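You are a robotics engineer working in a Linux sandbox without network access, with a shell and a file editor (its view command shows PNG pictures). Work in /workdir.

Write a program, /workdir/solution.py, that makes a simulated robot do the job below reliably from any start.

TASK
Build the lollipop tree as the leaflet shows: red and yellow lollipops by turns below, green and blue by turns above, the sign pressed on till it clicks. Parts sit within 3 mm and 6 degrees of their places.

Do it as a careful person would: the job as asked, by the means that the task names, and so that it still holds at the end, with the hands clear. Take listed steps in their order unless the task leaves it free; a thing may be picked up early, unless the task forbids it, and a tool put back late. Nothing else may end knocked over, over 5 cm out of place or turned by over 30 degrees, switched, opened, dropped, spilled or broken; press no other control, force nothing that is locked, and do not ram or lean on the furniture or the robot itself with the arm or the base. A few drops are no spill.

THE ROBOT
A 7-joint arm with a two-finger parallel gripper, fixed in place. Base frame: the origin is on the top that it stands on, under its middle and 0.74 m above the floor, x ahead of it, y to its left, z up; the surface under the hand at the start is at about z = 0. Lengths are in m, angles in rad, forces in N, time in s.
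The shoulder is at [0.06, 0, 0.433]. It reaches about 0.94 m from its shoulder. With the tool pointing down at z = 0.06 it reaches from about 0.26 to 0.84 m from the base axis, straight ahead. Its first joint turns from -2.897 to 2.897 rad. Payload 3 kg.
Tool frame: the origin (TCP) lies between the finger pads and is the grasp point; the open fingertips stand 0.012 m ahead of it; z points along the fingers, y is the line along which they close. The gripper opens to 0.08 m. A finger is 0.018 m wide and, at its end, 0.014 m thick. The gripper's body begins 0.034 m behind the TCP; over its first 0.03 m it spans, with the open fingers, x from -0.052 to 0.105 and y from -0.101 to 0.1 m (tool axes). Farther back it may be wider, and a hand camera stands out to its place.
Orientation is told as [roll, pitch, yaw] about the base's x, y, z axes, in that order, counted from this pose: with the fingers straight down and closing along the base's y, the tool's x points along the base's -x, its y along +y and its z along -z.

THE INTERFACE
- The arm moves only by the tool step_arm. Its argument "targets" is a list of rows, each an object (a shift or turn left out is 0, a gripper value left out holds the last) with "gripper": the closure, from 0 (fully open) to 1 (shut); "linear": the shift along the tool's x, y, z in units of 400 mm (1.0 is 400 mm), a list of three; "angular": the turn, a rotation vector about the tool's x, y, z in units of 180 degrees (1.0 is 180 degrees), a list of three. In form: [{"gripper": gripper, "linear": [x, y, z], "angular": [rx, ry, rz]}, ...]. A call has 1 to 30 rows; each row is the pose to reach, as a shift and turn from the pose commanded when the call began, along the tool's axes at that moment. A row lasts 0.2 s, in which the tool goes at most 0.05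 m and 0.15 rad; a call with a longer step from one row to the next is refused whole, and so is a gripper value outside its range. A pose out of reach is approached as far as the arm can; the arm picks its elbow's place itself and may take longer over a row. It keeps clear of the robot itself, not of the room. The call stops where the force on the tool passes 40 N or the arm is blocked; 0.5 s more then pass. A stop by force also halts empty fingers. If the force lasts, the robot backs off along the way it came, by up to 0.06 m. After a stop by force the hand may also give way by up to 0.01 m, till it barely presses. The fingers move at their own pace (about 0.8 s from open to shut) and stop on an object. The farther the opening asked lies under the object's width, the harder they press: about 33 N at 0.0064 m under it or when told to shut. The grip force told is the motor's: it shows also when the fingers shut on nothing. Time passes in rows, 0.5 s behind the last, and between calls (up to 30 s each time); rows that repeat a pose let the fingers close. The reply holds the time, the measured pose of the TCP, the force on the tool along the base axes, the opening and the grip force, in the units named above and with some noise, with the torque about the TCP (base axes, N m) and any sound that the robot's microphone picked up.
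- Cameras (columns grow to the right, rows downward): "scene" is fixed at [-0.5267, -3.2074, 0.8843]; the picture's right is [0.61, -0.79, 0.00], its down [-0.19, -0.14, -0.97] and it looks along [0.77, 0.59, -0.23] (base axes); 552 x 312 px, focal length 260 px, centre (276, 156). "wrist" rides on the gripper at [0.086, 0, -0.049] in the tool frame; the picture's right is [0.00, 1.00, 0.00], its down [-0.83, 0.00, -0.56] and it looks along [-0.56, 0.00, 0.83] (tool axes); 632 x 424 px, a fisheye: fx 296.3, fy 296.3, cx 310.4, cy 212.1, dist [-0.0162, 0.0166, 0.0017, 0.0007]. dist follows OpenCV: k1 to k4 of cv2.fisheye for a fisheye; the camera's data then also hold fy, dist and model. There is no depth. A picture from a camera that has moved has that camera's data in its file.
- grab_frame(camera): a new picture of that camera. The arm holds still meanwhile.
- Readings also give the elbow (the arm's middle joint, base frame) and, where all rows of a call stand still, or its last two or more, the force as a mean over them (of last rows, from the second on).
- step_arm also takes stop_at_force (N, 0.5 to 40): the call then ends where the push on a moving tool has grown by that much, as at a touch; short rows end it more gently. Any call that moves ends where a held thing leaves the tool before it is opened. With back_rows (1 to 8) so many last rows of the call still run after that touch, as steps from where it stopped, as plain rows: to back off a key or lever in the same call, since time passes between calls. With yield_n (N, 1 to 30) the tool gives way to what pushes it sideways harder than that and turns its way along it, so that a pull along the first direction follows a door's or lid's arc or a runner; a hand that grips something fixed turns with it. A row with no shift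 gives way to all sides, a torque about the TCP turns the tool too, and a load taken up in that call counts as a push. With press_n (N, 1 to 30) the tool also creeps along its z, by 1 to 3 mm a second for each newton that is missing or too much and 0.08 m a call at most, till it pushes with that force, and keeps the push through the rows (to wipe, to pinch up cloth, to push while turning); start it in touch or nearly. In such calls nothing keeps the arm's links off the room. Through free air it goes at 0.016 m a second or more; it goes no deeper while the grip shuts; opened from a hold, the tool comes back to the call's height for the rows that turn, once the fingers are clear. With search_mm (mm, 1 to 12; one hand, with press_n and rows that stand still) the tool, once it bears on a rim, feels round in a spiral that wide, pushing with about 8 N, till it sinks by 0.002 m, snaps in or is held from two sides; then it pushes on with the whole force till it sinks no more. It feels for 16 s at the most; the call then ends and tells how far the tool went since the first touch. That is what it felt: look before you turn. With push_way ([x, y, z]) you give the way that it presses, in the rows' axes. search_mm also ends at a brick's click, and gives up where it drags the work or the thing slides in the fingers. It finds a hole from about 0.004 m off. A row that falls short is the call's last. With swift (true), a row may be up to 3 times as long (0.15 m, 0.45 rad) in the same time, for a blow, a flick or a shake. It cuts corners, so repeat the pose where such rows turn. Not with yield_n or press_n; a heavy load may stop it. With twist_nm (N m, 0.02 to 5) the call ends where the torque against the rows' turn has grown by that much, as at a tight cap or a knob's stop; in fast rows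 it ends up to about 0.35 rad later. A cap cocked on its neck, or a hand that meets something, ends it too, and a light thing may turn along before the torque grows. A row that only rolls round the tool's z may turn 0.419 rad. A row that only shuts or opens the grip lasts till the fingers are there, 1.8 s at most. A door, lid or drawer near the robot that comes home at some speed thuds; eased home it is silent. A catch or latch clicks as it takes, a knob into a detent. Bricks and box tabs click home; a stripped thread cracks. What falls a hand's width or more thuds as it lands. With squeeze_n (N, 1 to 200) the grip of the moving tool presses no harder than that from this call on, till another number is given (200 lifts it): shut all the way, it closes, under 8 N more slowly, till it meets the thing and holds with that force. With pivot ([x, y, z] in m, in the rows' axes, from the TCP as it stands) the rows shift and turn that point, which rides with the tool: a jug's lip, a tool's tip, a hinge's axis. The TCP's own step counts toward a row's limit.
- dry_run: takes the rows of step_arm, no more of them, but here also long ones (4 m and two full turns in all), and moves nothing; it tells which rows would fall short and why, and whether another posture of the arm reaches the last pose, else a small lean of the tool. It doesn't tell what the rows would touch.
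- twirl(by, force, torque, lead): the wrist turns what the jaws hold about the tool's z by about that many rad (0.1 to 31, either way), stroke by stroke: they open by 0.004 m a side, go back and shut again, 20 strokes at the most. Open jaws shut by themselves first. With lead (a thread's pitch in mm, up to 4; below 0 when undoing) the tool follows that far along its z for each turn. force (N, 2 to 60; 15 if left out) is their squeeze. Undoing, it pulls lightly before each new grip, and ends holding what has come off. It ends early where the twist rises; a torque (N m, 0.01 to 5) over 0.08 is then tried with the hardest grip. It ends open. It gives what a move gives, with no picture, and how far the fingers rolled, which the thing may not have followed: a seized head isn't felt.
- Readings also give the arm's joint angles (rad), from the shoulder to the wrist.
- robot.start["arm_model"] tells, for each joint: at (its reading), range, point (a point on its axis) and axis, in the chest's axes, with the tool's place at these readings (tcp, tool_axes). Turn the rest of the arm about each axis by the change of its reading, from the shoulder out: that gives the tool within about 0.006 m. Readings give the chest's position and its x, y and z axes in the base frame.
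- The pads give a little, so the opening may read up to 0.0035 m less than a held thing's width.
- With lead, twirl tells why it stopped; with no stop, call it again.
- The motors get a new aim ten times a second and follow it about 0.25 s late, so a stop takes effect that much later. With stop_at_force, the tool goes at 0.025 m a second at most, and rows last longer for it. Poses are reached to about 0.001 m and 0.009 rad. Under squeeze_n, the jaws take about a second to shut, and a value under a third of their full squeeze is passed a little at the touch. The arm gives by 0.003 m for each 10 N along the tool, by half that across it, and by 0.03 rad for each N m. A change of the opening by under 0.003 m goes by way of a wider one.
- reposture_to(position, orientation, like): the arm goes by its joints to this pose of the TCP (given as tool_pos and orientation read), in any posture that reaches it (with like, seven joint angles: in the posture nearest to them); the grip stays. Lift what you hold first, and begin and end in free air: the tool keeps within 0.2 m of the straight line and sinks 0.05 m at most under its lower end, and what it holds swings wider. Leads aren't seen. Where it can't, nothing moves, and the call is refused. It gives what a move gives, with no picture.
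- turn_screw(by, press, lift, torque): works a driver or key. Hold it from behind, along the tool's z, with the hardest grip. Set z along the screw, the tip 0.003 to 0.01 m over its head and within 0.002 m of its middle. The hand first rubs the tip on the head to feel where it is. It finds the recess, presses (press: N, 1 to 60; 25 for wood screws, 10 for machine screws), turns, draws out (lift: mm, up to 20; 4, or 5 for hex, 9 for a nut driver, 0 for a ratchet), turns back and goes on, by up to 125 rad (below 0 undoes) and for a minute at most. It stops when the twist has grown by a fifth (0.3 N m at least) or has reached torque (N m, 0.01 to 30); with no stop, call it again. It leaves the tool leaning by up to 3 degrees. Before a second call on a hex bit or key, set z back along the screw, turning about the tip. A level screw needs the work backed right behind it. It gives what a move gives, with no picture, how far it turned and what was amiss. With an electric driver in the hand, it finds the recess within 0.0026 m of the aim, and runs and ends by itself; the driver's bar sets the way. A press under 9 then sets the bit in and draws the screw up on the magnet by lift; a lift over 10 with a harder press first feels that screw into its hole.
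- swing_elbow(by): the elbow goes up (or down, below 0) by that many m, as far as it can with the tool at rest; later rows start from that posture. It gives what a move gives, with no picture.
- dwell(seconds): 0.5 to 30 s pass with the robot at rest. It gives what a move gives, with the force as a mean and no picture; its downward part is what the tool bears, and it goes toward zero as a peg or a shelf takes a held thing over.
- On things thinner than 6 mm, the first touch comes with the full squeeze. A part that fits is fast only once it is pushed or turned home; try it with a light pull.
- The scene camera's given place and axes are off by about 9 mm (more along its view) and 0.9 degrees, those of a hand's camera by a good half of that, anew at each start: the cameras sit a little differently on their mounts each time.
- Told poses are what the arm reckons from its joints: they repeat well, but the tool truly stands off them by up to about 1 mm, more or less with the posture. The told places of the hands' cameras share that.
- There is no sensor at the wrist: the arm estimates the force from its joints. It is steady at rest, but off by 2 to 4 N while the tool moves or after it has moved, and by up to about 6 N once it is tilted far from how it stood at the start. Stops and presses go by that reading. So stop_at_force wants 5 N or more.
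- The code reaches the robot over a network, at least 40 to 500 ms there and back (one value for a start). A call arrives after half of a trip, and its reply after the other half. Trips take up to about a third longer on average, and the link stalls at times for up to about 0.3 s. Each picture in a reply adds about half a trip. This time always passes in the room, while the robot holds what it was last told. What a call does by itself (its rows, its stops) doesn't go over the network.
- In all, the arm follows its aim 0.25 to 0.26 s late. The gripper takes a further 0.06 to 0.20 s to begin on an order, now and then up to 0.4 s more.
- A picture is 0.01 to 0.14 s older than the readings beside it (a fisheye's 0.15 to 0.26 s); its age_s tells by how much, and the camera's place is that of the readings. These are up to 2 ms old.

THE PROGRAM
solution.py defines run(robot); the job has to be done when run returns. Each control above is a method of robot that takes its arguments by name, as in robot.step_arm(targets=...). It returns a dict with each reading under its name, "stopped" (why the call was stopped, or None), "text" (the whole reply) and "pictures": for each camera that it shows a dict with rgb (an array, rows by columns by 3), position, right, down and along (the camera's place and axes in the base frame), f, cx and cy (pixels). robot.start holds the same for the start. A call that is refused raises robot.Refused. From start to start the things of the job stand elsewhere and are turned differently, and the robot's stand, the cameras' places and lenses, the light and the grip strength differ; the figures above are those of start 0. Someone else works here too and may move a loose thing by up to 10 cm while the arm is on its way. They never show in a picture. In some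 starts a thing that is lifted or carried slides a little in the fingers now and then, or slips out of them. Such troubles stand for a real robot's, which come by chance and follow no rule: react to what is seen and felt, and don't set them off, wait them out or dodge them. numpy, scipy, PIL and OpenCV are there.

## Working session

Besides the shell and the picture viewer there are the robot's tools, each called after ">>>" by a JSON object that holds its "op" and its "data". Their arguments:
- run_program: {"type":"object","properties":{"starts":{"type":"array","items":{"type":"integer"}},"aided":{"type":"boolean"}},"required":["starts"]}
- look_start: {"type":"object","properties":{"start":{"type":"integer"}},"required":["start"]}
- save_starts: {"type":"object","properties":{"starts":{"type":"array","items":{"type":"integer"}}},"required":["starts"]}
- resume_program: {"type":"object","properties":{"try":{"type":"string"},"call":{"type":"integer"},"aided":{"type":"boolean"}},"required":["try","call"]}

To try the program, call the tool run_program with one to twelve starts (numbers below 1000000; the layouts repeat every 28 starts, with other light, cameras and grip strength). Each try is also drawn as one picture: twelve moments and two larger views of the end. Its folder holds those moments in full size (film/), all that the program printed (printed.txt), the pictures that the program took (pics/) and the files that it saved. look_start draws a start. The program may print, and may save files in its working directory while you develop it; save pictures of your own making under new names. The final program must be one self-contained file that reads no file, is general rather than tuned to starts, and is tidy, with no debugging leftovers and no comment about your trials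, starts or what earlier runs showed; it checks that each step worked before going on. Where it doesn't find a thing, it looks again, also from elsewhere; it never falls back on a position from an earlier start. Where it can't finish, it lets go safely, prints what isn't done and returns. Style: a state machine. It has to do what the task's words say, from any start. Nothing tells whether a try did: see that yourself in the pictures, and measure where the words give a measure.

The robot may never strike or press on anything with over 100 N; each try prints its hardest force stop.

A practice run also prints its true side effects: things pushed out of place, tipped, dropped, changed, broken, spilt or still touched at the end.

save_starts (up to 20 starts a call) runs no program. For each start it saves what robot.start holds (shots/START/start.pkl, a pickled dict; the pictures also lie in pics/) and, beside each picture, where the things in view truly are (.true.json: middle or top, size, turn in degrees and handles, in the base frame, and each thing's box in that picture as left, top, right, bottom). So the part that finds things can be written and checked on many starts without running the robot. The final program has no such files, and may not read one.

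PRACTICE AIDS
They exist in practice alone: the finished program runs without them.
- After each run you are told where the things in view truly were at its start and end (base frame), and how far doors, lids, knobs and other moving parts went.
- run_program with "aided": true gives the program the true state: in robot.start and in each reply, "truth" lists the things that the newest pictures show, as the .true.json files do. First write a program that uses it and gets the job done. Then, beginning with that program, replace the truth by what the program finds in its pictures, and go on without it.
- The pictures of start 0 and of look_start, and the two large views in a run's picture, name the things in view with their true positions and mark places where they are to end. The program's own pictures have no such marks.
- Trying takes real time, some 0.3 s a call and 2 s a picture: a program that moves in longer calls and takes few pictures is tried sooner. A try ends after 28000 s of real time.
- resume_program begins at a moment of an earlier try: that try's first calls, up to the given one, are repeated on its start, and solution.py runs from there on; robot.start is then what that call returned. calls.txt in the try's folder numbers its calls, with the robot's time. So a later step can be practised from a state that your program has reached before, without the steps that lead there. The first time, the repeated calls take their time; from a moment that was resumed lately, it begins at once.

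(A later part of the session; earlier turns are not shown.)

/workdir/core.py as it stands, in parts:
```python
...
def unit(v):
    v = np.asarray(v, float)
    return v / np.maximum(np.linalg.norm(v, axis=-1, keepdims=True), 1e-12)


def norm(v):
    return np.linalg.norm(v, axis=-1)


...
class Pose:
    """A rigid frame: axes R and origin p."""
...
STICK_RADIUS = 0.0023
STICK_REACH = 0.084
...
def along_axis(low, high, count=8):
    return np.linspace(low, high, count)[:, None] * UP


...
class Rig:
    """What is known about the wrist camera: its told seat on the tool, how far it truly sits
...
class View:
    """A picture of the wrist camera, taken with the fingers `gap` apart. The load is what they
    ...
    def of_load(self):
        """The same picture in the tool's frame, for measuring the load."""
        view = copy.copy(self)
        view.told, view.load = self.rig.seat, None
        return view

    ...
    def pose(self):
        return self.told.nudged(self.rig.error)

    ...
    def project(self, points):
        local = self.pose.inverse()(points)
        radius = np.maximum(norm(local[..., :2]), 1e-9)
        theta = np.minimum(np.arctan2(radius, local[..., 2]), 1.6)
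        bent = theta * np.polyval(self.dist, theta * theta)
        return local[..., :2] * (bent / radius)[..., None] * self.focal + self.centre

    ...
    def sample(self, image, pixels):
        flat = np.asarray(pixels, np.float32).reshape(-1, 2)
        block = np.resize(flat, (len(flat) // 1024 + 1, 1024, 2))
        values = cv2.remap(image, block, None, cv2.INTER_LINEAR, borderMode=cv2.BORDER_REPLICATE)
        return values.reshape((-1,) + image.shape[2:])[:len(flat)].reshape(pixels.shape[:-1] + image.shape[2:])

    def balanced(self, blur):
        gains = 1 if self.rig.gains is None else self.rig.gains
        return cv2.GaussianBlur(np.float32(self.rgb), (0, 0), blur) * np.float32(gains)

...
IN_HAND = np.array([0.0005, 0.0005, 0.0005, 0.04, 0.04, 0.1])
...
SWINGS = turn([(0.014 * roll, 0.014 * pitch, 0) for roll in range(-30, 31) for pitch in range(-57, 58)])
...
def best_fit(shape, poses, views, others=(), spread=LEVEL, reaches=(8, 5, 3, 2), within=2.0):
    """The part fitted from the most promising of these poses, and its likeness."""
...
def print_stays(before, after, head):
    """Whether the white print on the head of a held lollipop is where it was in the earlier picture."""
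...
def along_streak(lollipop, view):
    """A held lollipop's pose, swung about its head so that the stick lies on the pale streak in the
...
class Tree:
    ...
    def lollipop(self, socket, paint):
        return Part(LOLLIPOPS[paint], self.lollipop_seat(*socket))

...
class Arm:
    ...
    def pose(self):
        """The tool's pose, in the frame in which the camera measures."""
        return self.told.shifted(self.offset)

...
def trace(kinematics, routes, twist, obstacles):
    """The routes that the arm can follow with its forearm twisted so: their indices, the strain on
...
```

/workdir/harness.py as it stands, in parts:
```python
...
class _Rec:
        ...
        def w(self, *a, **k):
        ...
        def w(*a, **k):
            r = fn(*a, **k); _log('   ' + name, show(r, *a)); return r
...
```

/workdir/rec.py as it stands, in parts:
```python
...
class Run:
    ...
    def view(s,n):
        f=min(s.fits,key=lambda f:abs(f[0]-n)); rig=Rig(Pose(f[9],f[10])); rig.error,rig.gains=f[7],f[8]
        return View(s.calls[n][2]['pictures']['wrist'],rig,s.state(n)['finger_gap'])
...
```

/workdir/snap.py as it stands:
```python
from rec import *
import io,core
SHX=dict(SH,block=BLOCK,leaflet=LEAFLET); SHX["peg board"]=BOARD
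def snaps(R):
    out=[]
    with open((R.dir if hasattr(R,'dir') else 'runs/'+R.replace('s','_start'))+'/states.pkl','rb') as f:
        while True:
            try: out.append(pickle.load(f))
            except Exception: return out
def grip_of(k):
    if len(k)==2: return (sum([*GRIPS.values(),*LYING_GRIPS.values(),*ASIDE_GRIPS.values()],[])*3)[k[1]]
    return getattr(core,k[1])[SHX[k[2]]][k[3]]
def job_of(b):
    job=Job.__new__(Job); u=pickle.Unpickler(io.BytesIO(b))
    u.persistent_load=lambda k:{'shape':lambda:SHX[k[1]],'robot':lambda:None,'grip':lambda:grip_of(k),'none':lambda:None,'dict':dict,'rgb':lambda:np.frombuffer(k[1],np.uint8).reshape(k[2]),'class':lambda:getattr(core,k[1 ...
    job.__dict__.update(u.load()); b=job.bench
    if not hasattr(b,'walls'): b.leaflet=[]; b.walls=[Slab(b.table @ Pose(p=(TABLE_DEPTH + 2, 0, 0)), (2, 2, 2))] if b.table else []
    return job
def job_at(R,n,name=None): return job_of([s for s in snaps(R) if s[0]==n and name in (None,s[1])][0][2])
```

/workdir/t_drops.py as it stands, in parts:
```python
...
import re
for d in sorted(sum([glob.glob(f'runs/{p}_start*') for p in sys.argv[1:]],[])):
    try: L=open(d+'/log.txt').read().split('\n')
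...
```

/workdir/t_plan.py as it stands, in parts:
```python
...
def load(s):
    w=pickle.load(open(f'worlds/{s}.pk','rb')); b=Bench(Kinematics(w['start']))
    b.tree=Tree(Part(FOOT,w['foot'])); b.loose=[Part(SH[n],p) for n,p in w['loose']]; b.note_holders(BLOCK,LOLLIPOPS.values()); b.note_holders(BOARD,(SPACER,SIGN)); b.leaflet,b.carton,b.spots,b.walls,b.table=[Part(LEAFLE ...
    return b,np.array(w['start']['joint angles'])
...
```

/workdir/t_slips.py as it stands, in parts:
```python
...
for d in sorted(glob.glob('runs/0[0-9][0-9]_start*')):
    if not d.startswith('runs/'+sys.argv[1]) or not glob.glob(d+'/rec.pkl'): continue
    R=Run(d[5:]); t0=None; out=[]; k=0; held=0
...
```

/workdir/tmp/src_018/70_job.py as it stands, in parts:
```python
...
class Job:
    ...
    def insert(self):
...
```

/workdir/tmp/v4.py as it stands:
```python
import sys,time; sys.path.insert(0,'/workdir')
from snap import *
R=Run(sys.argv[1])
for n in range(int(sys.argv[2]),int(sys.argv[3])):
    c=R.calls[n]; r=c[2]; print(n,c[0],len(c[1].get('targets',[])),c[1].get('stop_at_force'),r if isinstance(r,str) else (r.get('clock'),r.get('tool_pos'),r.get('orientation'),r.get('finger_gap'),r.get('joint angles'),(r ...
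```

```bash
cd /workdir; python3 tmp/v4.py 031s113 540 556 | cut -c1-150; python3 tmp/v4.py 031s113 566 572 | cut -c1-150;  python3 tmp/v4.py 031s113 627 634 | cut -c1-150; grep -n "fit@54[3-9]\|fit@55[0-3]\|has_moved" runs/031_start113/log.txt | sed -n '/fit@543/,/fit@553/p'
```

```text
540 step_arm 10 12.0 (889.2, [0.5315, -0.3924, 0.1212], [0.0, 0.0, 2.437], 0.0411, [-0.707, 0.695, 0.012, 1.936, -0.016, 0.511, -3.121], '')
541 grab_frame 0 None (None, None, None, None, None, '')
542 step_arm 5 12.0 (891.6, [0.5309, -0.3924, 0.0871], [0.0, -0.002, 2.445], 0.0411, [-0.693, 0.775, -0.002, 1.904, 0.002, 0.463, -3.142], '')
543 grab_frame 0 None (None, None, None, None, None, '')
544 step_arm 1 None (893.0, [0.5309, -0.3924, 0.0872], [0.0, 0.0, 2.445], 0.0303, [-0.693, 0.775, -0.002, 1.904, 0.002, 0.463, -3.143], '')
545 step_arm 4 12.0 (895.0, [0.5298, -0.3924, 0.123], [0.0, 0.0, 2.436], 0.0303, [-0.698, 0.689, 0.002, 1.943, -0.002, 0.511, -3.131], '')
546 step_arm 4 None (896.4, [0.5307, -0.3916, 0.207], [0.0, 0.0, 2.436], 0.0303, [-0.709, 0.508, 0.014, 1.983, -0.01, 0.651, -3.124], '')
547 grab_frame 0 None (None, None, None, None, None, '')
548 reposture_to 0 None (898.4, [0.6747, -0.392, 0.19], [-0.002, 0.002, 2.269], 0.0303, [-0.578, 0.853, 0.012, 1.41, -0.01, 0.876, -2.831], '')
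549 step_arm 1 None (899.4, [0.6746, -0.392, 0.1897], [0.004, -0.006, 2.259], 0.0303, [-0.574, 0.859, 0.009, 1.4, -0.01, 0.89, -2.82], '')
550 grab_frame 0 None (None, None, None, None, None, '')
551 reposture_to 0 None (902.3, [0.4069, -0.3339, 0.1898], [0.0, 0.0, 0.674], 0.0303, [-0.752, 0.271, -0.012, 2.459, 0.007, 0.412, -1.445], '')
552 step_arm 1 None (903.0, [0.4076, -0.3342, 0.19], [0.0, 0.0, 0.676], 0.0303, [-0.752, 0.271, -0.012, 2.457, 0.007, 0.414, -1.447], '')
553 grab_frame 0 None (None, None, None, None, None, '')
554 reposture_to 0 None (904.5, [0.4078, -0.3334, 0.2701], [0.0, 0.0, 0.676], 0.0303, [-0.745, 0.07, -0.019, 2.456, 0.002, 0.618, -1.44], '')
555 reposture_to 0 None (906.8, [0.4713, -0.2345, 0.2708], [0.538, 0.466, -0.431], 0.0303, [-0.67, 0.321, -0.009, 2.075, 0.428, 1.344, -0.344], '')
566 step_arm 13 None (922.3, [0.4712, -0.2352, 0.2704], [0.544, 0.468, -0.431], 0.0303, [-0.702, 0.326, 0.023, 2.072, 0.424, 1.344, -0.34], '')
567 grab_frame 0 None (None, None, None, None, None, '')
568 reposture_to 0 None (926.8, [0.38, -0.2775, 0.2699], [0.004, -0.002, 2.138], 0.0303, [-0.653, -0.077, -0.063, 2.642, -0.012, 0.578, -2.843], '')
569 reposture_to 0 None (928.0, [0.3794, -0.2767, 0.1898], [0.004, -0.002, 2.138], 0.0303, [-0.646, 0.157, -0.063, 2.649, 0.023, 0.339, -2.868], '')
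570 step_arm 1 None (928.8, [0.3803, -0.2777, 0.1909], [-0.003, 0.004, 2.147], 0.0303, [-0.653, 0.155, -0.058, 2.649, 0.033, 0.333, -2.887], '')
571 grab_frame 0 None (None, None, None, None, None, '')
627 step_arm 1 None (1002.3, [0.5401, -0.1586, 0.4004], [-0.002, 0.004, -1.909], 0.0302, [-0.384, -0.091, 0.063, 2.257, 0.012, 0.976, 1.581], '')
628 grab_frame 0 None (None, None, None, None, None, '')
629 grab_frame 0 None (None, None, None, None, None, '')
630 reposture_to 0 None (1020.9, [0.5685, -0.2514, 0.3052], [0.012, 0.002, -0.553], 0.0302, [-0.48, 0.216, 0.019, 2.136, 0.01, 0.791, 0.084], '')
631 reposture_to 0 None (1023.6, [0.5573, -0.341, 0.19], [0.0, -0.001, 0.81], 0.0302, [-0.611, 0.522, 0.01, 2.016, -0.005, 0.606, -1.408], '')
632 step_arm 1 None (1024.4, [0.558, -0.342, 0.1898], [0.002, -0.002, 0.808], 0.0302, [-0.613, 0.524, 0.01, 2.012, -0.005, 0.607, -1.408], '')
633 grab_frame 0 None (None, None, None, None, None, '')
611:   fit@543 blue head x1 score 0.82 shift [-0.2, 0.2, 0.1] turn [-0.0, -0.0, -0.2]
614:   has_moved False
615:   fit@547 held blue head x1 score 0.71 shift [-0.0, -0.4, -0.0] turn [-0.0, 0.0, 0.0]
619:   has_moved False
620:   fit@550 held blue head x1 score 0.59 shift [-0.1, -0.4, 0.0] turn [-0.0, 0.0, 0.0]
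624:   has_moved False
625:   fit@553 held blue head x1 score 0.68 shift [-0.0, 0.0, 0.1] turn [0.0, 0.0, 0.0]
```

```bash
cd /workdir; python3 rec.py 031s113 3 0.66 - 543 547 550 553 563 567 571 629 633
```

```text
(no output)
```

View /workdir/tmp/m1.png

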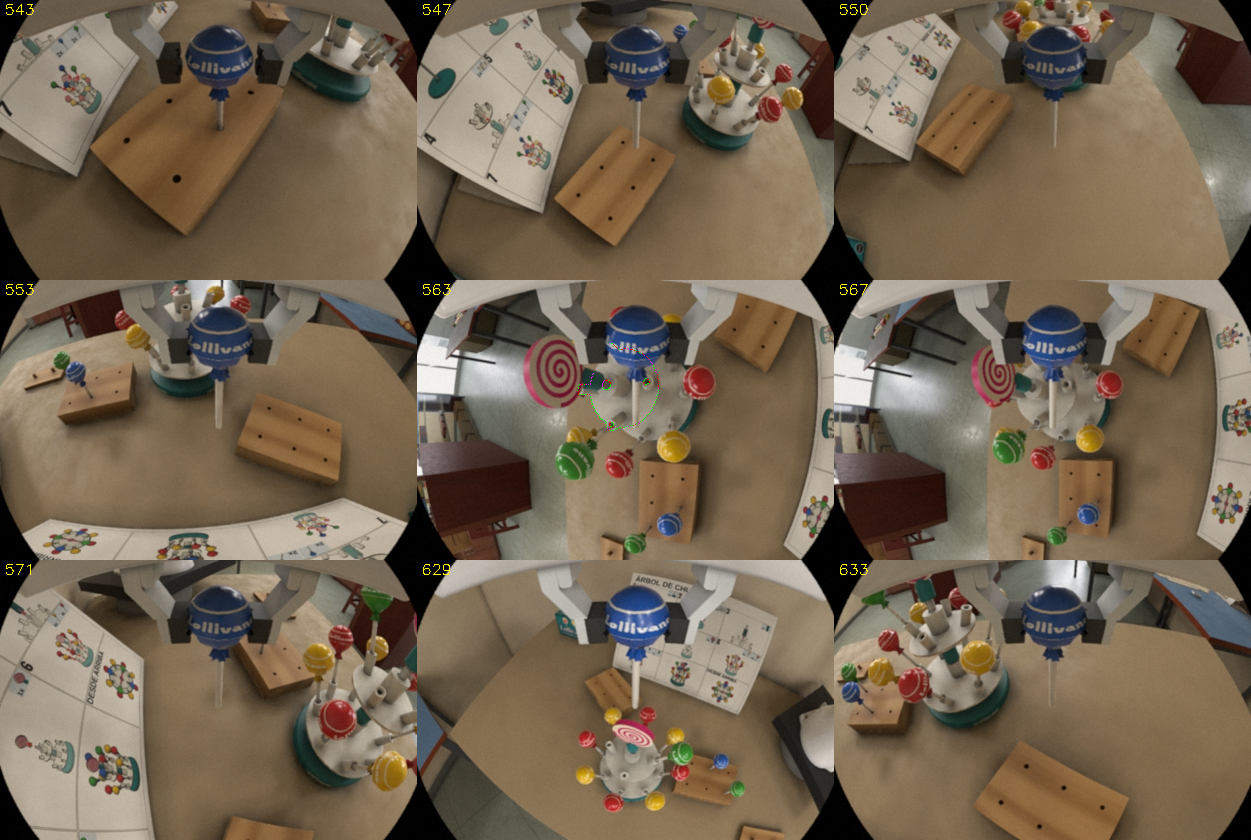

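```bash
cd /workdir; cat > tmp/v16.py <<'E'
import sys,time; sys.path.insert(0,'/workdir')
from snap import *
R=Run('031s113'); j=job_at(R,546,'gauge'); load=j.arm.load; T=[]
for n in (547,550,553,571,629,633):
    v=R.view(n).of_load(); pose,c=along_streak(load.pose,v)
    rgb=v.balanced(0.7); pal=np.clip((rgb.min(2)/(rgb.max(2)+1)-0.64)/0.2,0,1)
    a=v.rgb[...,::-1].copy(); b=np.repeat(np.uint8(pal*255)[...,None],3,2)
    for P,col in ((load.pose,(0,255,0)),(pose,(0,0,255))):
        for q in v.project(P(along_axis(-STICK_REACH,-0.036,5))): cv2.circle(b,tuple(np.int32(q)),1,col,-1)
    T.append(np.vstack([cv2.resize(x[30:250,260:400],None,fx=1.6,fy=1.6) for x in (a,b)])); print(n,c,v.rig.gains)
cv2.imwrite('tmp/m1.png',np.hstack(T))
E
python3 tmp/v16.py
```

```text
547 0.5583761930465698 [1.16 1.16 1.2 ]
550 0.46910360455513 [1.16 1.16 1.2 ]
553 0.5043897032737732 [1.16 1.16 1.2 ]
571 0.5099579095840454 [1.16 1.16 1.2 ]
629 0.6534805979047503 [1.16 1.16 1.2 ]
633 0.44272834062576294 [1.16 1.16 1.2 ]
```

View /workdir/tmp/m1.png

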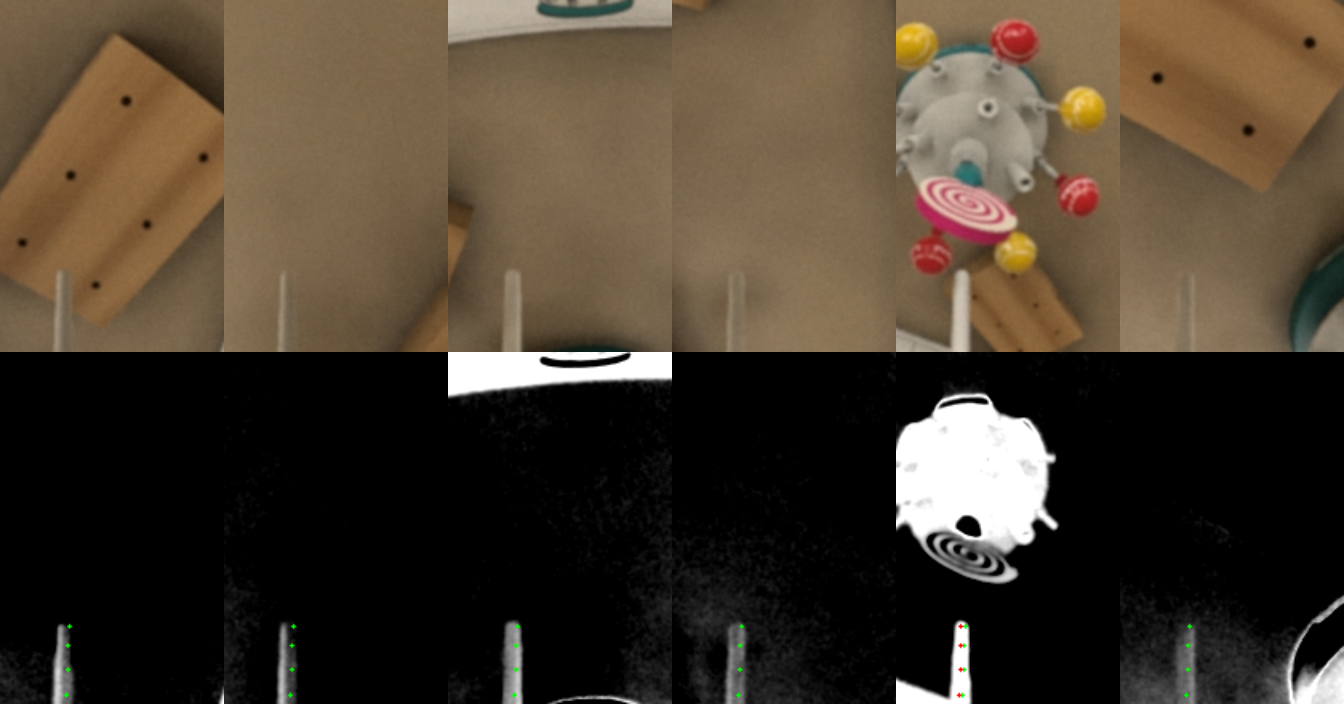

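```bash
cd /workdir; sed -i 's/x\[30:250,260:400\]/x[180:424,230:390]/; s/fx=1.6,fy=1.6/fx=1.4,fy=1.4/; s/tuple(np.int32(q)),1,col/tuple(np.int32(q)),2,col/' tmp/v16.py; python3 tmp/v16.py; ls data; sed -n 1,40p t_gauge2.py; sed -n 1,30p t_gauge.py
```

```text
547 0.5583761930465698 [1.16 1.16 1.2 ]
550 0.46910360455513 [1.16 1.16 1.2 ]
553 0.5043897032737732 [1.16 1.16 1.2 ]
571 0.5099579095840454 [1.16 1.16 1.2 ]
629 0.6534805979047503 [1.16 1.16 1.2 ]
633 0.44272834062576294 [1.16 1.16 1.2 ]
s0
s1
s10
s11
s15
s18
s21
s27
s3
s6
from t_gauge import *
import time
H=list(held()); groups=[]
for h in H:
    if h[3]=='first': groups.append([])
    groups[-1].append(h)
rng=np.random.default_rng(int(sys.argv[1]) if len(sys.argv)>1 else 0)
def mm(x): return f'{norm(x)*1000:4.1f}'
for g in groups:
    tag,load,v,_=g[0]
    if tag.startswith('019') or tag=='020s3:386': continue
    one,s1=best_fit(load.shape,[load.pose],[v.of_load()],spread=IN_HAND)
    if tag=='020s3:470': one=load
    row=f'{tag:11}{load.shape.name[:8]:9} {s1:.2f} end {support(Part(load.shape.end,one.pose),[v.of_load()],within=2.)[0]:.2f} '
    row+=''.join('.M'[int(has_moved(one,v,h[2]))] for h in g[1:])
    for mv in (False,True): row+=' |'+' '.join((lambda f:mm(tip(f)-tip(one)) if f else ' -- ')(gauged(load,h[2],mv)) for h in g)
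    row+=' wide:'; t=time.time()
    for k in range(4):
        c=Pose(p=np.clip(one.middle(),-.007,.007)); moved=Part(load.shape,(c@Pose(turn([0,rng.uniform(-.4,.4)*(k>1)*(1 if 'lol' in load.shape.name else .3),0]))@c.inverse()@one.pose).shifted([0.003,0.008,0,0.005][k]*unit(v.tool.R[2]*[1,0,1]+[rng.uniform(-.25,.25),0,0])))
        f=gauged(moved,v,True); row+=' '+(mm(tip(f)-tip(one)) if f else ' -- ')
    print(row,f'{(time.time()-t)/4:.1f}s',flush=True)
from rec import *
import core
def held():
    for tag,name,d,t,kind in pickle.load(open('tmp/held.pk','rb')):
        v=View.__new__(View); rig=Rig(Pose(*d['told'])); rig.error,rig.gains=d['err'],d['gains']
        v.rgb=d['rgb'].astype(np.float32); v.light=linear(v.rgb); v.told=Pose(d['tool'],rig.seat.p); v.rig=rig; v.focal,v.centre,v.dist,v.hand=d['focal'],d['centre'],d['dist'],d['hand']; v.size=np.array(v.rgb.shape[1::-1]); v.load=None; v.masks={}
        yield tag,Part(SH[name],Pose(*t)),v,kind
def tip(p): return p.pose([0,0,-STICK_REACH]) if 'lol' in p.shape.name else p.pose.p
def setc(w):
    for s in SH.values():
        for x in s.solids:
            if x.contrast is not None and x.contrast[6]<1 and (x.contrast is WHITER or x.contrast is PALER): x.contrast[6]=w
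if __name__=='__main__':
    for tag,load,v,kind in held():
        if kind=='align' and 'lol' in load.shape.name: continue
        row=f'{tag} {load.shape.name[:8]} {kind[:5]}'
        for w in (0,0.5,0.9):
            setc(w); f,s=best_fit(load.shape,[load.pose],[v],spread=IN_HAND); row+=f' | {s:.2f} {np.round((tip(f)-tip(load))*1000,1)}'
        print(row)
```

View /workdir/tmp/m1.png

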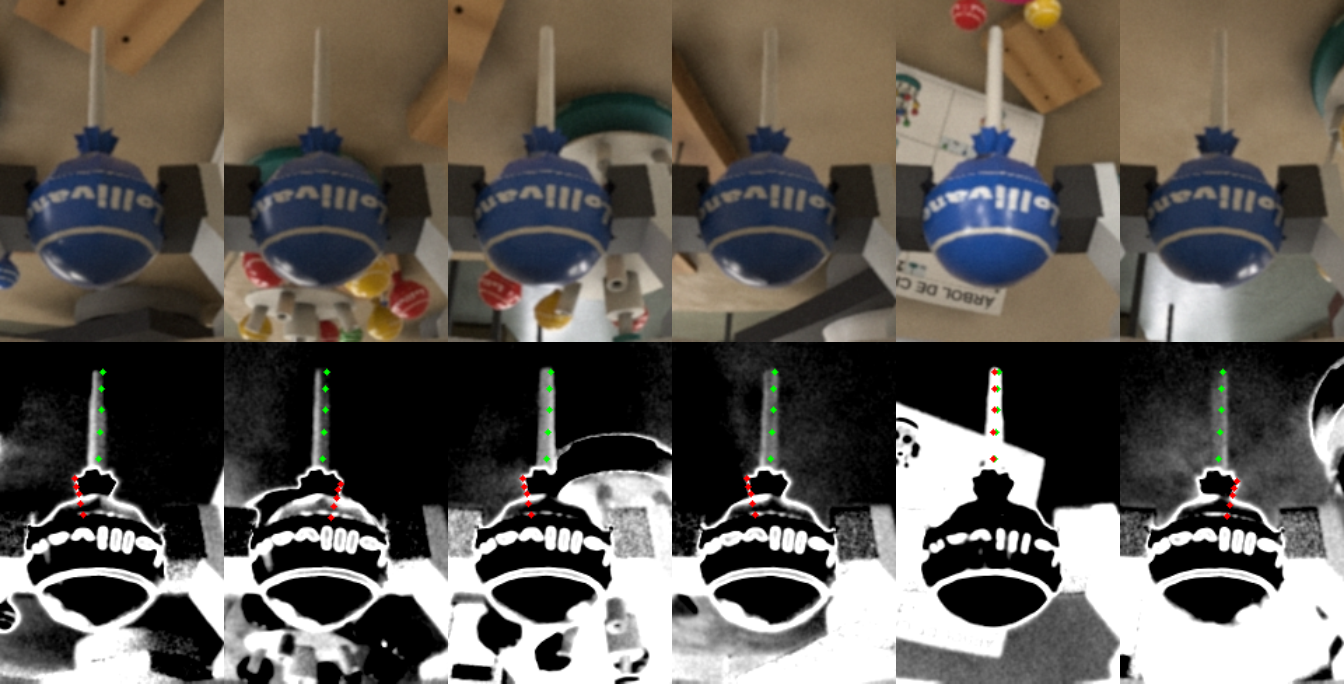

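```bash
cd /workdir; cat > tmp/mkstick.py <<'E'
import sys,time; sys.path.insert(0,'/workdir')
from snap import *
from multiprocessing import Pool
def one(r):
    R=Run(r); S=snaps(R); out=[]
    for i,s in enumerate(S):
        if s[1] not in('release',): continue
        j=job_of(s[2])
        if not j.socket: continue
        g=max(k for k in range(i) if S[k][1]=='grasp')
        if S[g+1][1] not in ('gauge','recover'): continue
        first=job_of(S[g+1][2]).arm.load; T=j.arm.load
        ref=R.view([S[k][0] for k in range(g,i) if S[k][1]=='carry'][-1])
        for k in range(g+1,i):
            if S[k][1]!='gauge': continue
            for n in range(S[k][0]+1,S[k+1][0]+1):
                if R.calls[n][0]!='grab_frame': continue
                v=R.view(n)
                if not print_stays(ref,v,T.pose.p): continue
                v=v.of_load(); head,_=best_fit(T.shape.head,[T.pose],[v],spread=IN_HAND*[1,1,1,.01,.01,.01])
                out.append(dict(tag=f'{r}:{n}',paint=T.shape.paint,rgb=np.uint8(v.rgb),gains=v.rig.gains,eye=(v.pose.R,v.pose.p),focal=v.focal,centre=v.centre,dist=v.dist,start=(first.pose.R,head.pose.p),true=(T.pose.R,T.pose.p),hold=f'{r}:{S[g][0]}'))
    return out
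runs=[d[5:].replace('_start','s') for p in ('031','030','029') for d in sorted(glob.glob(f'runs/{p}_start*')) if os.path.exists(d+'/rec.pkl') and os.path.exists(d+'/states.pkl')]
def safe(r):
    try: return one(r)
    except Exception as e: print(r,repr(e)); return []
with Pool(2) as p: D=sum(p.map(safe,runs),[])
pickle.dump(D,open('tmp/sticks.pk','wb')); print(len(D),len({d['hold'] for d in D}))
E
sed -i 's/^import sys,time;/import sys,time,os;/' tmp/mkstick.py; time python3 tmp/mkstick.py; ls -la tmp/sticks.pk
```

```text
662 354
-rw-r--r-- 1 agent agent 532666721 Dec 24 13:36 tmp/sticks.pk
real	0m34.585s
user	1m0.942s
sys	0m5.143s
```

```bash
cd /workdir; cat > tmp/tstick.py <<'E'
import sys,time,os,pickle; sys.path.insert(0,'/workdir')
from core import *
from multiprocessing import Pool
cv2.setNumThreads(1)
D=pickle.load(open('tmp/sticks.pk','rb'))
def view(d):
    v=View.__new__(View); v.rig=Rig(Pose(*d['eye'])); v.rig.gains=d['gains']; v.rgb=d['rgb']; v.told=Pose(*d['eye']); v.focal,v.centre,v.dist=d['focal'],d['centre'],d['dist']; return v
def geometry(lollipop,view):
    eye, ways = view.pose.p, -SWINGS @ lollipop.axis
    shaft = lollipop.p + np.linspace(0.036, STICK_REACH, 14)[:, None, None] * ways
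    bare = unit(shaft - eye) @ unit(lollipop.p - eye)
    rays = unit(shaft[-1] - eye)
    beside = unit(np.cross(rays, ways))
    onward = np.cross(beside, rays)
    ends = shaft[-1] + onward * STICK_RADIUS * np.abs(np.sum(rays * ways, 1, keepdims=True))
    steps = np.array([0.0004, 0.0008, 0.0014, 0.002, 0.003])[:, None, None] * onward
    return bare,[view.project(p) for p in (shaft, shaft - 0.003 * beside, shaft + 0.003 * beside, ends - steps, ends + steps)],shaft[-1]
def ratio(v,blur=0.7):
    rgb=v.balanced(blur); return rgb.min(2)/(rgb.max(2)+1)
def plain(pal,v,G,limit=0.18):
    bare=G[0]<np.cos(limit)
    on,left,right,within,beyond=(v.sample(pal,p) for p in G[1])
    streak = np.sum((on - (left + right) / 2) * bare, 0) / np.maximum(bare.sum(0), 8)
    end = np.mean(within - beyond, 0); best = np.argmax(streak + 0.5 * end)
    return best,min(streak[best],end[best])
def opened(x,k): return cv2.morphologyEx(x,cv2.MORPH_OPEN,cv2.getStructuringElement(cv2.MORPH_ELLIPSE,(k,k)))
def rel(pal,v,G,sat,limit=0.18,worst=False):
    bare=G[0]<np.cos(limit)
    on,left,right,within,beyond=(v.sample(pal,p) for p in G[1])
    sq=lambda x:np.tanh(x/sat)
    streak = np.sum((sq(on-left)+sq(on-right))/2 * bare, 0) / np.maximum(bare.sum(0), 8)
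    end = np.mean(sq(within - beyond), 0); best = np.argmax(streak + 0.5 * end)
    return best,min(streak[best],end[best])
P=lambda r,lo=0.64,w=0.2:np.clip((r-lo)/w,0,1)
exec(open('tmp/variants.py').read())
def one(i):
    d=D[i]; v=view(d); G=geometry(Pose(*d['start']),v); tip=Pose(*d['true'])([0,0,-STICK_REACH]); r=ratio(v); out=[]
    for f in VAR.values():
        b,c=f(r,v,G); out.append((c,*(G[2][b]-tip)))
    return out
if __name__=='__main__':
    with Pool(2) as p: O=np.array(p.map(one,range(len(D)),8))
    pickle.dump((list(VAR),O),open('tmp/stick_out.pk','wb'))
    for k,name in enumerate(VAR):
        c,e=O[:,k,0],norm(O[:,k,1:])*1000; row=f'{name:16} right {np.sum(e<4):3}'
        for t in (0.2,0.3,0.4,0.5,0.6):
            a=c>t; row+=f' | {t}: ok {np.sum(a&(e<4)):3} off {np.sum(a&(e>=4)&(e<10)):2} bad {np.sum(a&(e>=10)):2} m {np.mean(e[a&(e<4)]):.2f}'
        print(row)
E
cat > tmp/variants.py <<'E'
VAR={'now':lambda r,v,G:plain(P(r),v,G),
'open5':lambda r,v,G:plain(opened(P(r),5),v,G),
'open5 w.12':lambda r,v,G:plain(opened(P(r,.64,.12),5),v,G),
'open5 .62':lambda r,v,G:plain(opened(P(r,.62,.14),5),v,G),
'lim.24':lambda r,v,G:plain(P(r),v,G,0.24),
'rel.1':lambda r,v,G:rel(opened(np.clip(r,.6,.85),5),v,G,0.1),
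'rel.06':lambda r,v,G:rel(opened(np.clip(r,.6,.85),5),v,G,0.06),
}
E
time python3 tmp/tstick.py
```

```text
now              right 503 | 0.2: ok 500 off 24 bad 101 m 0.93 | 0.3: ok 490 off 17 bad 72 m 0.91 | 0.4: ok 460 off 15 bad 51 m 0.81 | 0.5: ok 410 off 11 bad 33 m 0.73 | 0.6: ok 355 off  9 bad 17 m 0.65
open5            right 484 | 0.2: ok 471 off 13 bad 84 m 0.83 | 0.3: ok 447 off  7 bad 52 m 0.78 | 0.4: ok 402 off  5 bad 31 m 0.72 | 0.5: ok 325 off  5 bad 17 m 0.62 | 0.6: ok 243 off  3 bad  6 m 0.58
open5 w.12       right 522 | 0.2: ok 515 off 21 bad 77 m 0.94 | 0.3: ok 508 off 19 bad 49 m 0.94 | 0.4: ok 479 off 13 bad 28 m 0.88 | 0.5: ok 442 off 10 bad 18 m 0.82 | 0.6: ok 396 off  7 bad 10 m 0.78
open5 .62        right 520 | 0.2: ok 514 off 18 bad 74 m 0.98 | 0.3: ok 498 off 14 bad 47 m 0.94 | 0.4: ok 470 off 11 bad 29 m 0.89 | 0.5: ok 429 off  9 bad 17 m 0.82 | 0.6: ok 372 off  8 bad  7 m 0.79
lim.24           right 510 | 0.2: ok 507 off 22 bad 91 m 0.95 | 0.3: ok 494 off 16 bad 61 m 0.92 | 0.4: ok 461 off 14 bad 42 m 0.82 | 0.5: ok 409 off 11 bad 27 m 0.74 | 0.6: ok 352 off 10 bad 10 m 0.65
rel.1            right 533 | 0.2: ok 531 off 21 bad 94 m 0.96 | 0.3: ok 525 off 20 bad 71 m 0.95 | 0.4: ok 507 off 16 bad 53 m 0.90 | 0.5: ok 479 off 10 bad 31 m 0.84 | 0.6: ok 448 off  8 bad 22 m 0.80
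rel.06           right 552 | 0.2: ok 552 off 23 bad 84 m 0.98 | 0.3: ok 551 off 22 bad 70 m 0.98 | 0.4: ok 547 off 20 bad 59 m 0.97 | 0.5: ok 531 off 17 bad 40 m 0.94 | 0.6: ok 505 off 14 bad 28 m 0.88
real	0m24.125s
user	0m42.876s
sys	0m4.046s
```

```bash
cd /workdir; cat > tmp/variants.py <<'E'
ANG=np.arccos(np.clip((np.trace(SWINGS,axis1=1,axis2=2)-1)/2,-1,1))
def rel2(pal,v,G,sat,limit=0.18,both=False,prior=0.0,least=8,we=0.5):
    bare=G[0]<np.cos(limit)
    on,left,right,within,beyond=(v.sample(pal,p) for p in G[1])
    sq=lambda x:np.tanh(x/sat)
    s=sq(on-np.maximum(left,right)) if both else (sq(on-left)+sq(on-right))/2
    streak = np.sum(s * bare, 0) / np.maximum(bare.sum(0), least)
    end = np.mean(sq(within - beyond), 0); best = np.argmax(streak + we * end-prior*ANG)
    return best,min(streak[best],end[best])
C=lambda r:np.clip(r,.6,.85)
VAR={'now':lambda r,v,G:plain(P(r),v,G),
'rel.06':lambda r,v,G:rel2(opened(C(r),5),v,G,0.06),
'rel.06 noopen':lambda r,v,G:rel2(C(r),v,G,0.06),
'rel.06 .24':lambda r,v,G:rel2(opened(C(r),5),v,G,0.06,0.24),
'rel.06 no .24':lambda r,v,G:rel2(C(r),v,G,0.06,0.24),
'rel.06 no .26':lambda r,v,G:rel2(C(r),v,G,0.06,0.26),
'rel.06 both':lambda r,v,G:rel2(opened(C(r),5),v,G,0.06,0.24,True),
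'rel.06 prior':lambda r,v,G:rel2(opened(C(r),5),v,G,0.06,0.24,prior=0.3),
'rel.06 no prior':lambda r,v,G:rel2(C(r),v,G,0.06,0.24,prior=0.3),
'rel.04 .24':lambda r,v,G:rel2(opened(C(r),5),v,G,0.04,0.24),
'rel.06 o3':lambda r,v,G:rel2(opened(C(r),3),v,G,0.06,0.24),
'now prior':lambda r,v,G:rel2(P(r),v,G,3,0.24,prior=0.1),
}
E
time python3 tmp/tstick.py; python3 - <<'E'
import sys; sys.path.insert(0,'/workdir')
from core import *
import pickle
D=pickle.load(open('tmp/sticks.pk','rb'))
a=np.array([np.arccos(np.clip(d['start'][0][:,2]@d['true'][0][:,2],-1,1)) for d in D]); print(np.percentile(a,[50,80,90,95,99,100]).round(2)); print(sorted({(d['hold'],round(x,2)) for d,x in zip(D,a) if x>0.15}))
E
```

```text
now              right 503 | 0.2: ok 500 off 24 bad 101 m 0.93 | 0.3: ok 490 off 17 bad 72 m 0.91 | 0.4: ok 460 off 15 bad 51 m 0.81 | 0.5: ok 410 off 11 bad 33 m 0.73 | 0.6: ok 355 off  9 bad 17 m 0.65
rel.06           right 552 | 0.2: ok 552 off 23 bad 84 m 0.98 | 0.3: ok 551 off 22 bad 70 m 0.98 | 0.4: ok 547 off 20 bad 59 m 0.97 | 0.5: ok 531 off 17 bad 40 m 0.94 | 0.6: ok 505 off 14 bad 28 m 0.88
rel.06 noopen    right 546 | 0.2: ok 546 off 26 bad 90 m 1.04 | 0.3: ok 546 off 26 bad 81 m 1.04 | 0.4: ok 544 off 23 bad 76 m 1.03 | 0.5: ok 537 off 23 bad 61 m 1.02 | 0.6: ok 525 off 22 bad 48 m 1.00
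rel.06 .24       right 561 | 0.2: ok 561 off 23 bad 75 m 0.99 | 0.3: ok 559 off 22 bad 63 m 0.98 | 0.4: ok 557 off 20 bad 46 m 0.98 | 0.5: ok 542 off 16 bad 27 m 0.95 | 0.6: ok 513 off 14 bad 21 m 0.88
rel.06 no .24    right 560 | 0.2: ok 560 off 22 bad 78 m 1.03 | 0.3: ok 560 off 22 bad 72 m 1.03 | 0.4: ok 558 off 20 bad 66 m 1.03 | 0.5: ok 548 off 20 bad 51 m 1.01 | 0.6: ok 534 off 18 bad 39 m 0.99
rel.06 no .26    right 560 | 0.2: ok 560 off 25 bad 76 m 1.03 | 0.3: ok 559 off 25 bad 69 m 1.03 | 0.4: ok 557 off 23 bad 63 m 1.02 | 0.5: ok 548 off 22 bad 48 m 1.00 | 0.6: ok 531 off 20 bad 37 m 0.98
rel.06 both      right 553 | 0.2: ok 547 off 19 bad 55 m 0.92 | 0.3: ok 540 off 16 bad 43 m 0.90 | 0.4: ok 526 off 14 bad 24 m 0.89 | 0.5: ok 505 off 11 bad 16 m 0.86 | 0.6: ok 482 off 10 bad 11 m 0.84
rel.06 prior     right 574 | 0.2: ok 574 off 23 bad 62 m 0.98 | 0.3: ok 571 off 21 bad 52 m 0.97 | 0.4: ok 566 off 19 bad 40 m 0.97 | 0.5: ok 545 off 16 bad 23 m 0.93 | 0.6: ok 516 off 14 bad 17 m 0.86
rel.06 no prior  right 572 | 0.2: ok 572 off 26 bad 62 m 1.04 | 0.3: ok 571 off 25 bad 57 m 1.03 | 0.4: ok 567 off 21 bad 54 m 1.03 | 0.5: ok 557 off 20 bad 43 m 1.01 | 0.6: ok 539 off 18 bad 31 m 0.99
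rel.04 .24       right 565 | 0.2: ok 565 off 23 bad 71 m 0.99 | 0.3: ok 565 off 22 bad 67 m 0.99 | 0.4: ok 564 off 20 bad 57 m 0.99 | 0.5: ok 558 off 19 bad 42 m 0.97 | 0.6: ok 542 off 17 bad 28 m 0.94
rel.06 o3        right 559 | 0.2: ok 559 off 23 bad 77 m 1.01 | 0.3: ok 558 off 20 bad 71 m 1.00 | 0.4: ok 557 off 17 bad 62 m 1.00 | 0.5: ok 548 off 17 bad 45 m 0.99 | 0.6: ok 531 off 16 bad 35 m 0.96
now prior        right 547 | 0.2: ok 347 off  9 bad  8 m 0.64 | 0.3: ok  11 off  0 bad  0 m 0.69 | 0.4: ok   0 off  0 bad  0 m nan | 0.5: ok   0 off  0 bad  0 m nan | 0.6: ok   0 off  0 bad  0 m nan
[0.01 0.02 0.04 0.11 0.29 0.58]
[('030s96:239', np.float64(0.16)), ('031s131:461', np.float64(0.58)), ('031s135:403', np.float64(0.29))]
numpy/_core/fromnumeric.py:3860: RuntimeWarning: Mean of empty slice.
  return _methods._mean(a, axis=axis, dtype=dtype,
numpy/_core/_methods.py:144: RuntimeWarning: invalid value encountered in scalar divide
  ret = ret.dtype.type(ret / rcount)

real	0m27.342s
user	0m49.424s
sys	0m4.072s
```

```bash
cd /workdir; sed -i "s/^D=pickle.load(open('tmp\/sticks.pk','rb'))/D=[d for d in pickle.load(open('tmp\/sticks.pk','rb')) if d['hold']!='031s131:461']/" tmp/tstick.py; python3 - <<'E'
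s=open('tmp/variants.py').read()
s=s[:s.index("VAR=")]+'''VAR={'now':lambda r,v,G:plain(P(r),v,G),
'both':lambda r,v,G:rel2(opened(C(r),5),v,G,0.06,0.24,True),
'both p.3':lambda r,v,G:rel2(opened(C(r),5),v,G,0.06,0.24,True,0.3),
'both p.6':lambda r,v,G:rel2(opened(C(r),5),v,G,0.06,0.24,True,0.6),
'both.04 p.3':lambda r,v,G:rel2(opened(C(r),5),v,G,0.04,0.24,True,0.3),
'both.08 p.3':lambda r,v,G:rel2(opened(C(r),5),v,G,0.08,0.24,True,0.3),
'both p.3 .18':lambda r,v,G:rel2(opened(C(r),5),v,G,0.06,0.18,True,0.3),
'both p.3 we1':lambda r,v,G:rel2(opened(C(r),5),v,G,0.06,0.24,True,0.3,we=1),
'both p.3 o3':lambda r,v,G:rel2(opened(C(r),3),v,G,0.06,0.24,True,0.3),
'both p.3 noclip':lambda r,v,G:rel2(opened(r,5),v,G,0.06,0.24,True,0.3),
'both p.3 c.63':lambda r,v,G:rel2(opened(np.maximum(r,.63),5),v,G,0.06,0.24,True,0.3),
}
'''
open('tmp/variants.py','w').write(s)
E
python3 tmp/tstick.py 2>/dev/null
cat > tmp/showstick.py <<'E'
import sys; sys.path.insert(0,'/workdir/tmp')
from tstick import *
names,O=pickle.load(open('tmp/stick_out.pk','rb')); k=names.index(sys.argv[1]); t=float(sys.argv[2]); e=norm(O[:,k,1:])*1000; T=[]
for i in np.flatnonzero((O[:,k,0]>t)&(e>float(sys.argv[3]))&(e<float(sys.argv[4])))[:24]:
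    d=D[i]; v=view(d); a=v.rgb[...,::-1].copy(); tip=Pose(*d['true'])([0,0,-STICK_REACH])
    for q,col in ((tip,(0,255,0)),(tip+O[i,k,1:],(0,0,255))): cv2.circle(a,tuple(np.int32(v.project(q))),6,col,1)
    a=a[110:370,230:390].copy(); cv2.putText(a,'%s %.2f'%(d['tag'][2:],O[i,k,0]),(0,12),0,.4,(0,255,255),1); cv2.putText(a,'%.0f'%e[i],(0,26),0,.4,(0,255,255),1); T.append(a)
T+=[T[0]*0]*(-len(T)%8); cv2.imwrite('tmp/m1.png',np.vstack([np.hstack(T[i:i+8]) for i in range(0,len(T),8)]))
E
python3 tmp/showstick.py 'both p.3' 0.4 4 999
```

```text
now              right 500 | 0.2: ok 497 off 24 bad 99 m 0.94 | 0.3: ok 487 off 17 bad 71 m 0.91 | 0.4: ok 457 off 15 bad 50 m 0.81 | 0.5: ok 407 off 11 bad 32 m 0.73 | 0.6: ok 352 off  9 bad 16 m 0.65
both             right 553 | 0.2: ok 547 off 19 bad 50 m 0.92 | 0.3: ok 540 off 16 bad 39 m 0.90 | 0.4: ok 526 off 14 bad 21 m 0.89 | 0.5: ok 505 off 11 bad 13 m 0.86 | 0.6: ok 482 off 10 bad  9 m 0.84
both p.3         right 566 | 0.2: ok 556 off 21 bad 39 m 0.90 | 0.3: ok 546 off 15 bad 31 m 0.89 | 0.4: ok 529 off 13 bad 18 m 0.87 | 0.5: ok 507 off 10 bad 12 m 0.84 | 0.6: ok 485 off  9 bad  9 m 0.82
both p.6         right 580 | 0.2: ok 560 off 21 bad 33 m 0.89 | 0.3: ok 546 off 15 bad 26 m 0.87 | 0.4: ok 529 off 13 bad 17 m 0.86 | 0.5: ok 506 off 10 bad 11 m 0.83 | 0.6: ok 483 off  9 bad  9 m 0.81
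both.04 p.3      right 568 | 0.2: ok 559 off 22 bad 46 m 0.95 | 0.3: ok 553 off 19 bad 37 m 0.93 | 0.4: ok 541 off 14 bad 31 m 0.91 | 0.5: ok 524 off 12 bad 21 m 0.90 | 0.6: ok 509 off 11 bad 15 m 0.88
both.08 p.3      right 568 | 0.2: ok 554 off 18 bad 33 m 0.89 | 0.3: ok 534 off 14 bad 20 m 0.88 | 0.4: ok 512 off 10 bad 11 m 0.85 | 0.5: ok 485 off 10 bad 10 m 0.80 | 0.6: ok 450 off  5 bad  7 m 0.77
both p.3 .18     right 563 | 0.2: ok 552 off 21 bad 47 m 0.89 | 0.3: ok 541 off 16 bad 36 m 0.88 | 0.4: ok 524 off 13 bad 23 m 0.86 | 0.5: ok 500 off 10 bad 16 m 0.83 | 0.6: ok 479 off  9 bad 12 m 0.82
both p.3 we1     right 560 | 0.2: ok 551 off 18 bad 40 m 0.90 | 0.3: ok 542 off 15 bad 29 m 0.89 | 0.4: ok 527 off 13 bad 16 m 0.88 | 0.5: ok 507 off 11 bad 12 m 0.85 | 0.6: ok 483 off 10 bad  8 m 0.82
both p.3 o3      right 562 | 0.2: ok 554 off 23 bad 50 m 0.96 | 0.3: ok 544 off 20 bad 47 m 0.94 | 0.4: ok 525 off 19 bad 37 m 0.92 | 0.5: ok 514 off 15 bad 27 m 0.90 | 0.6: ok 493 off 14 bad 21 m 0.87
both p.3 noclip  right 554 | 0.2: ok 549 off 26 bad 42 m 0.95 | 0.3: ok 540 off 22 bad 30 m 0.94 | 0.4: ok 528 off 19 bad 19 m 0.94 | 0.5: ok 509 off 13 bad 14 m 0.91 | 0.6: ok 489 off 10 bad  9 m 0.88
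both p.3 c.63    right 560 | 0.2: ok 551 off 20 bad 44 m 0.92 | 0.3: ok 540 off 18 bad 34 m 0.90 | 0.4: ok 522 off 14 bad 22 m 0.88 | 0.5: ok 500 off  9 bad 14 m 0.84 | 0.6: ok 476 off  8 bad  9 m 0.81
```

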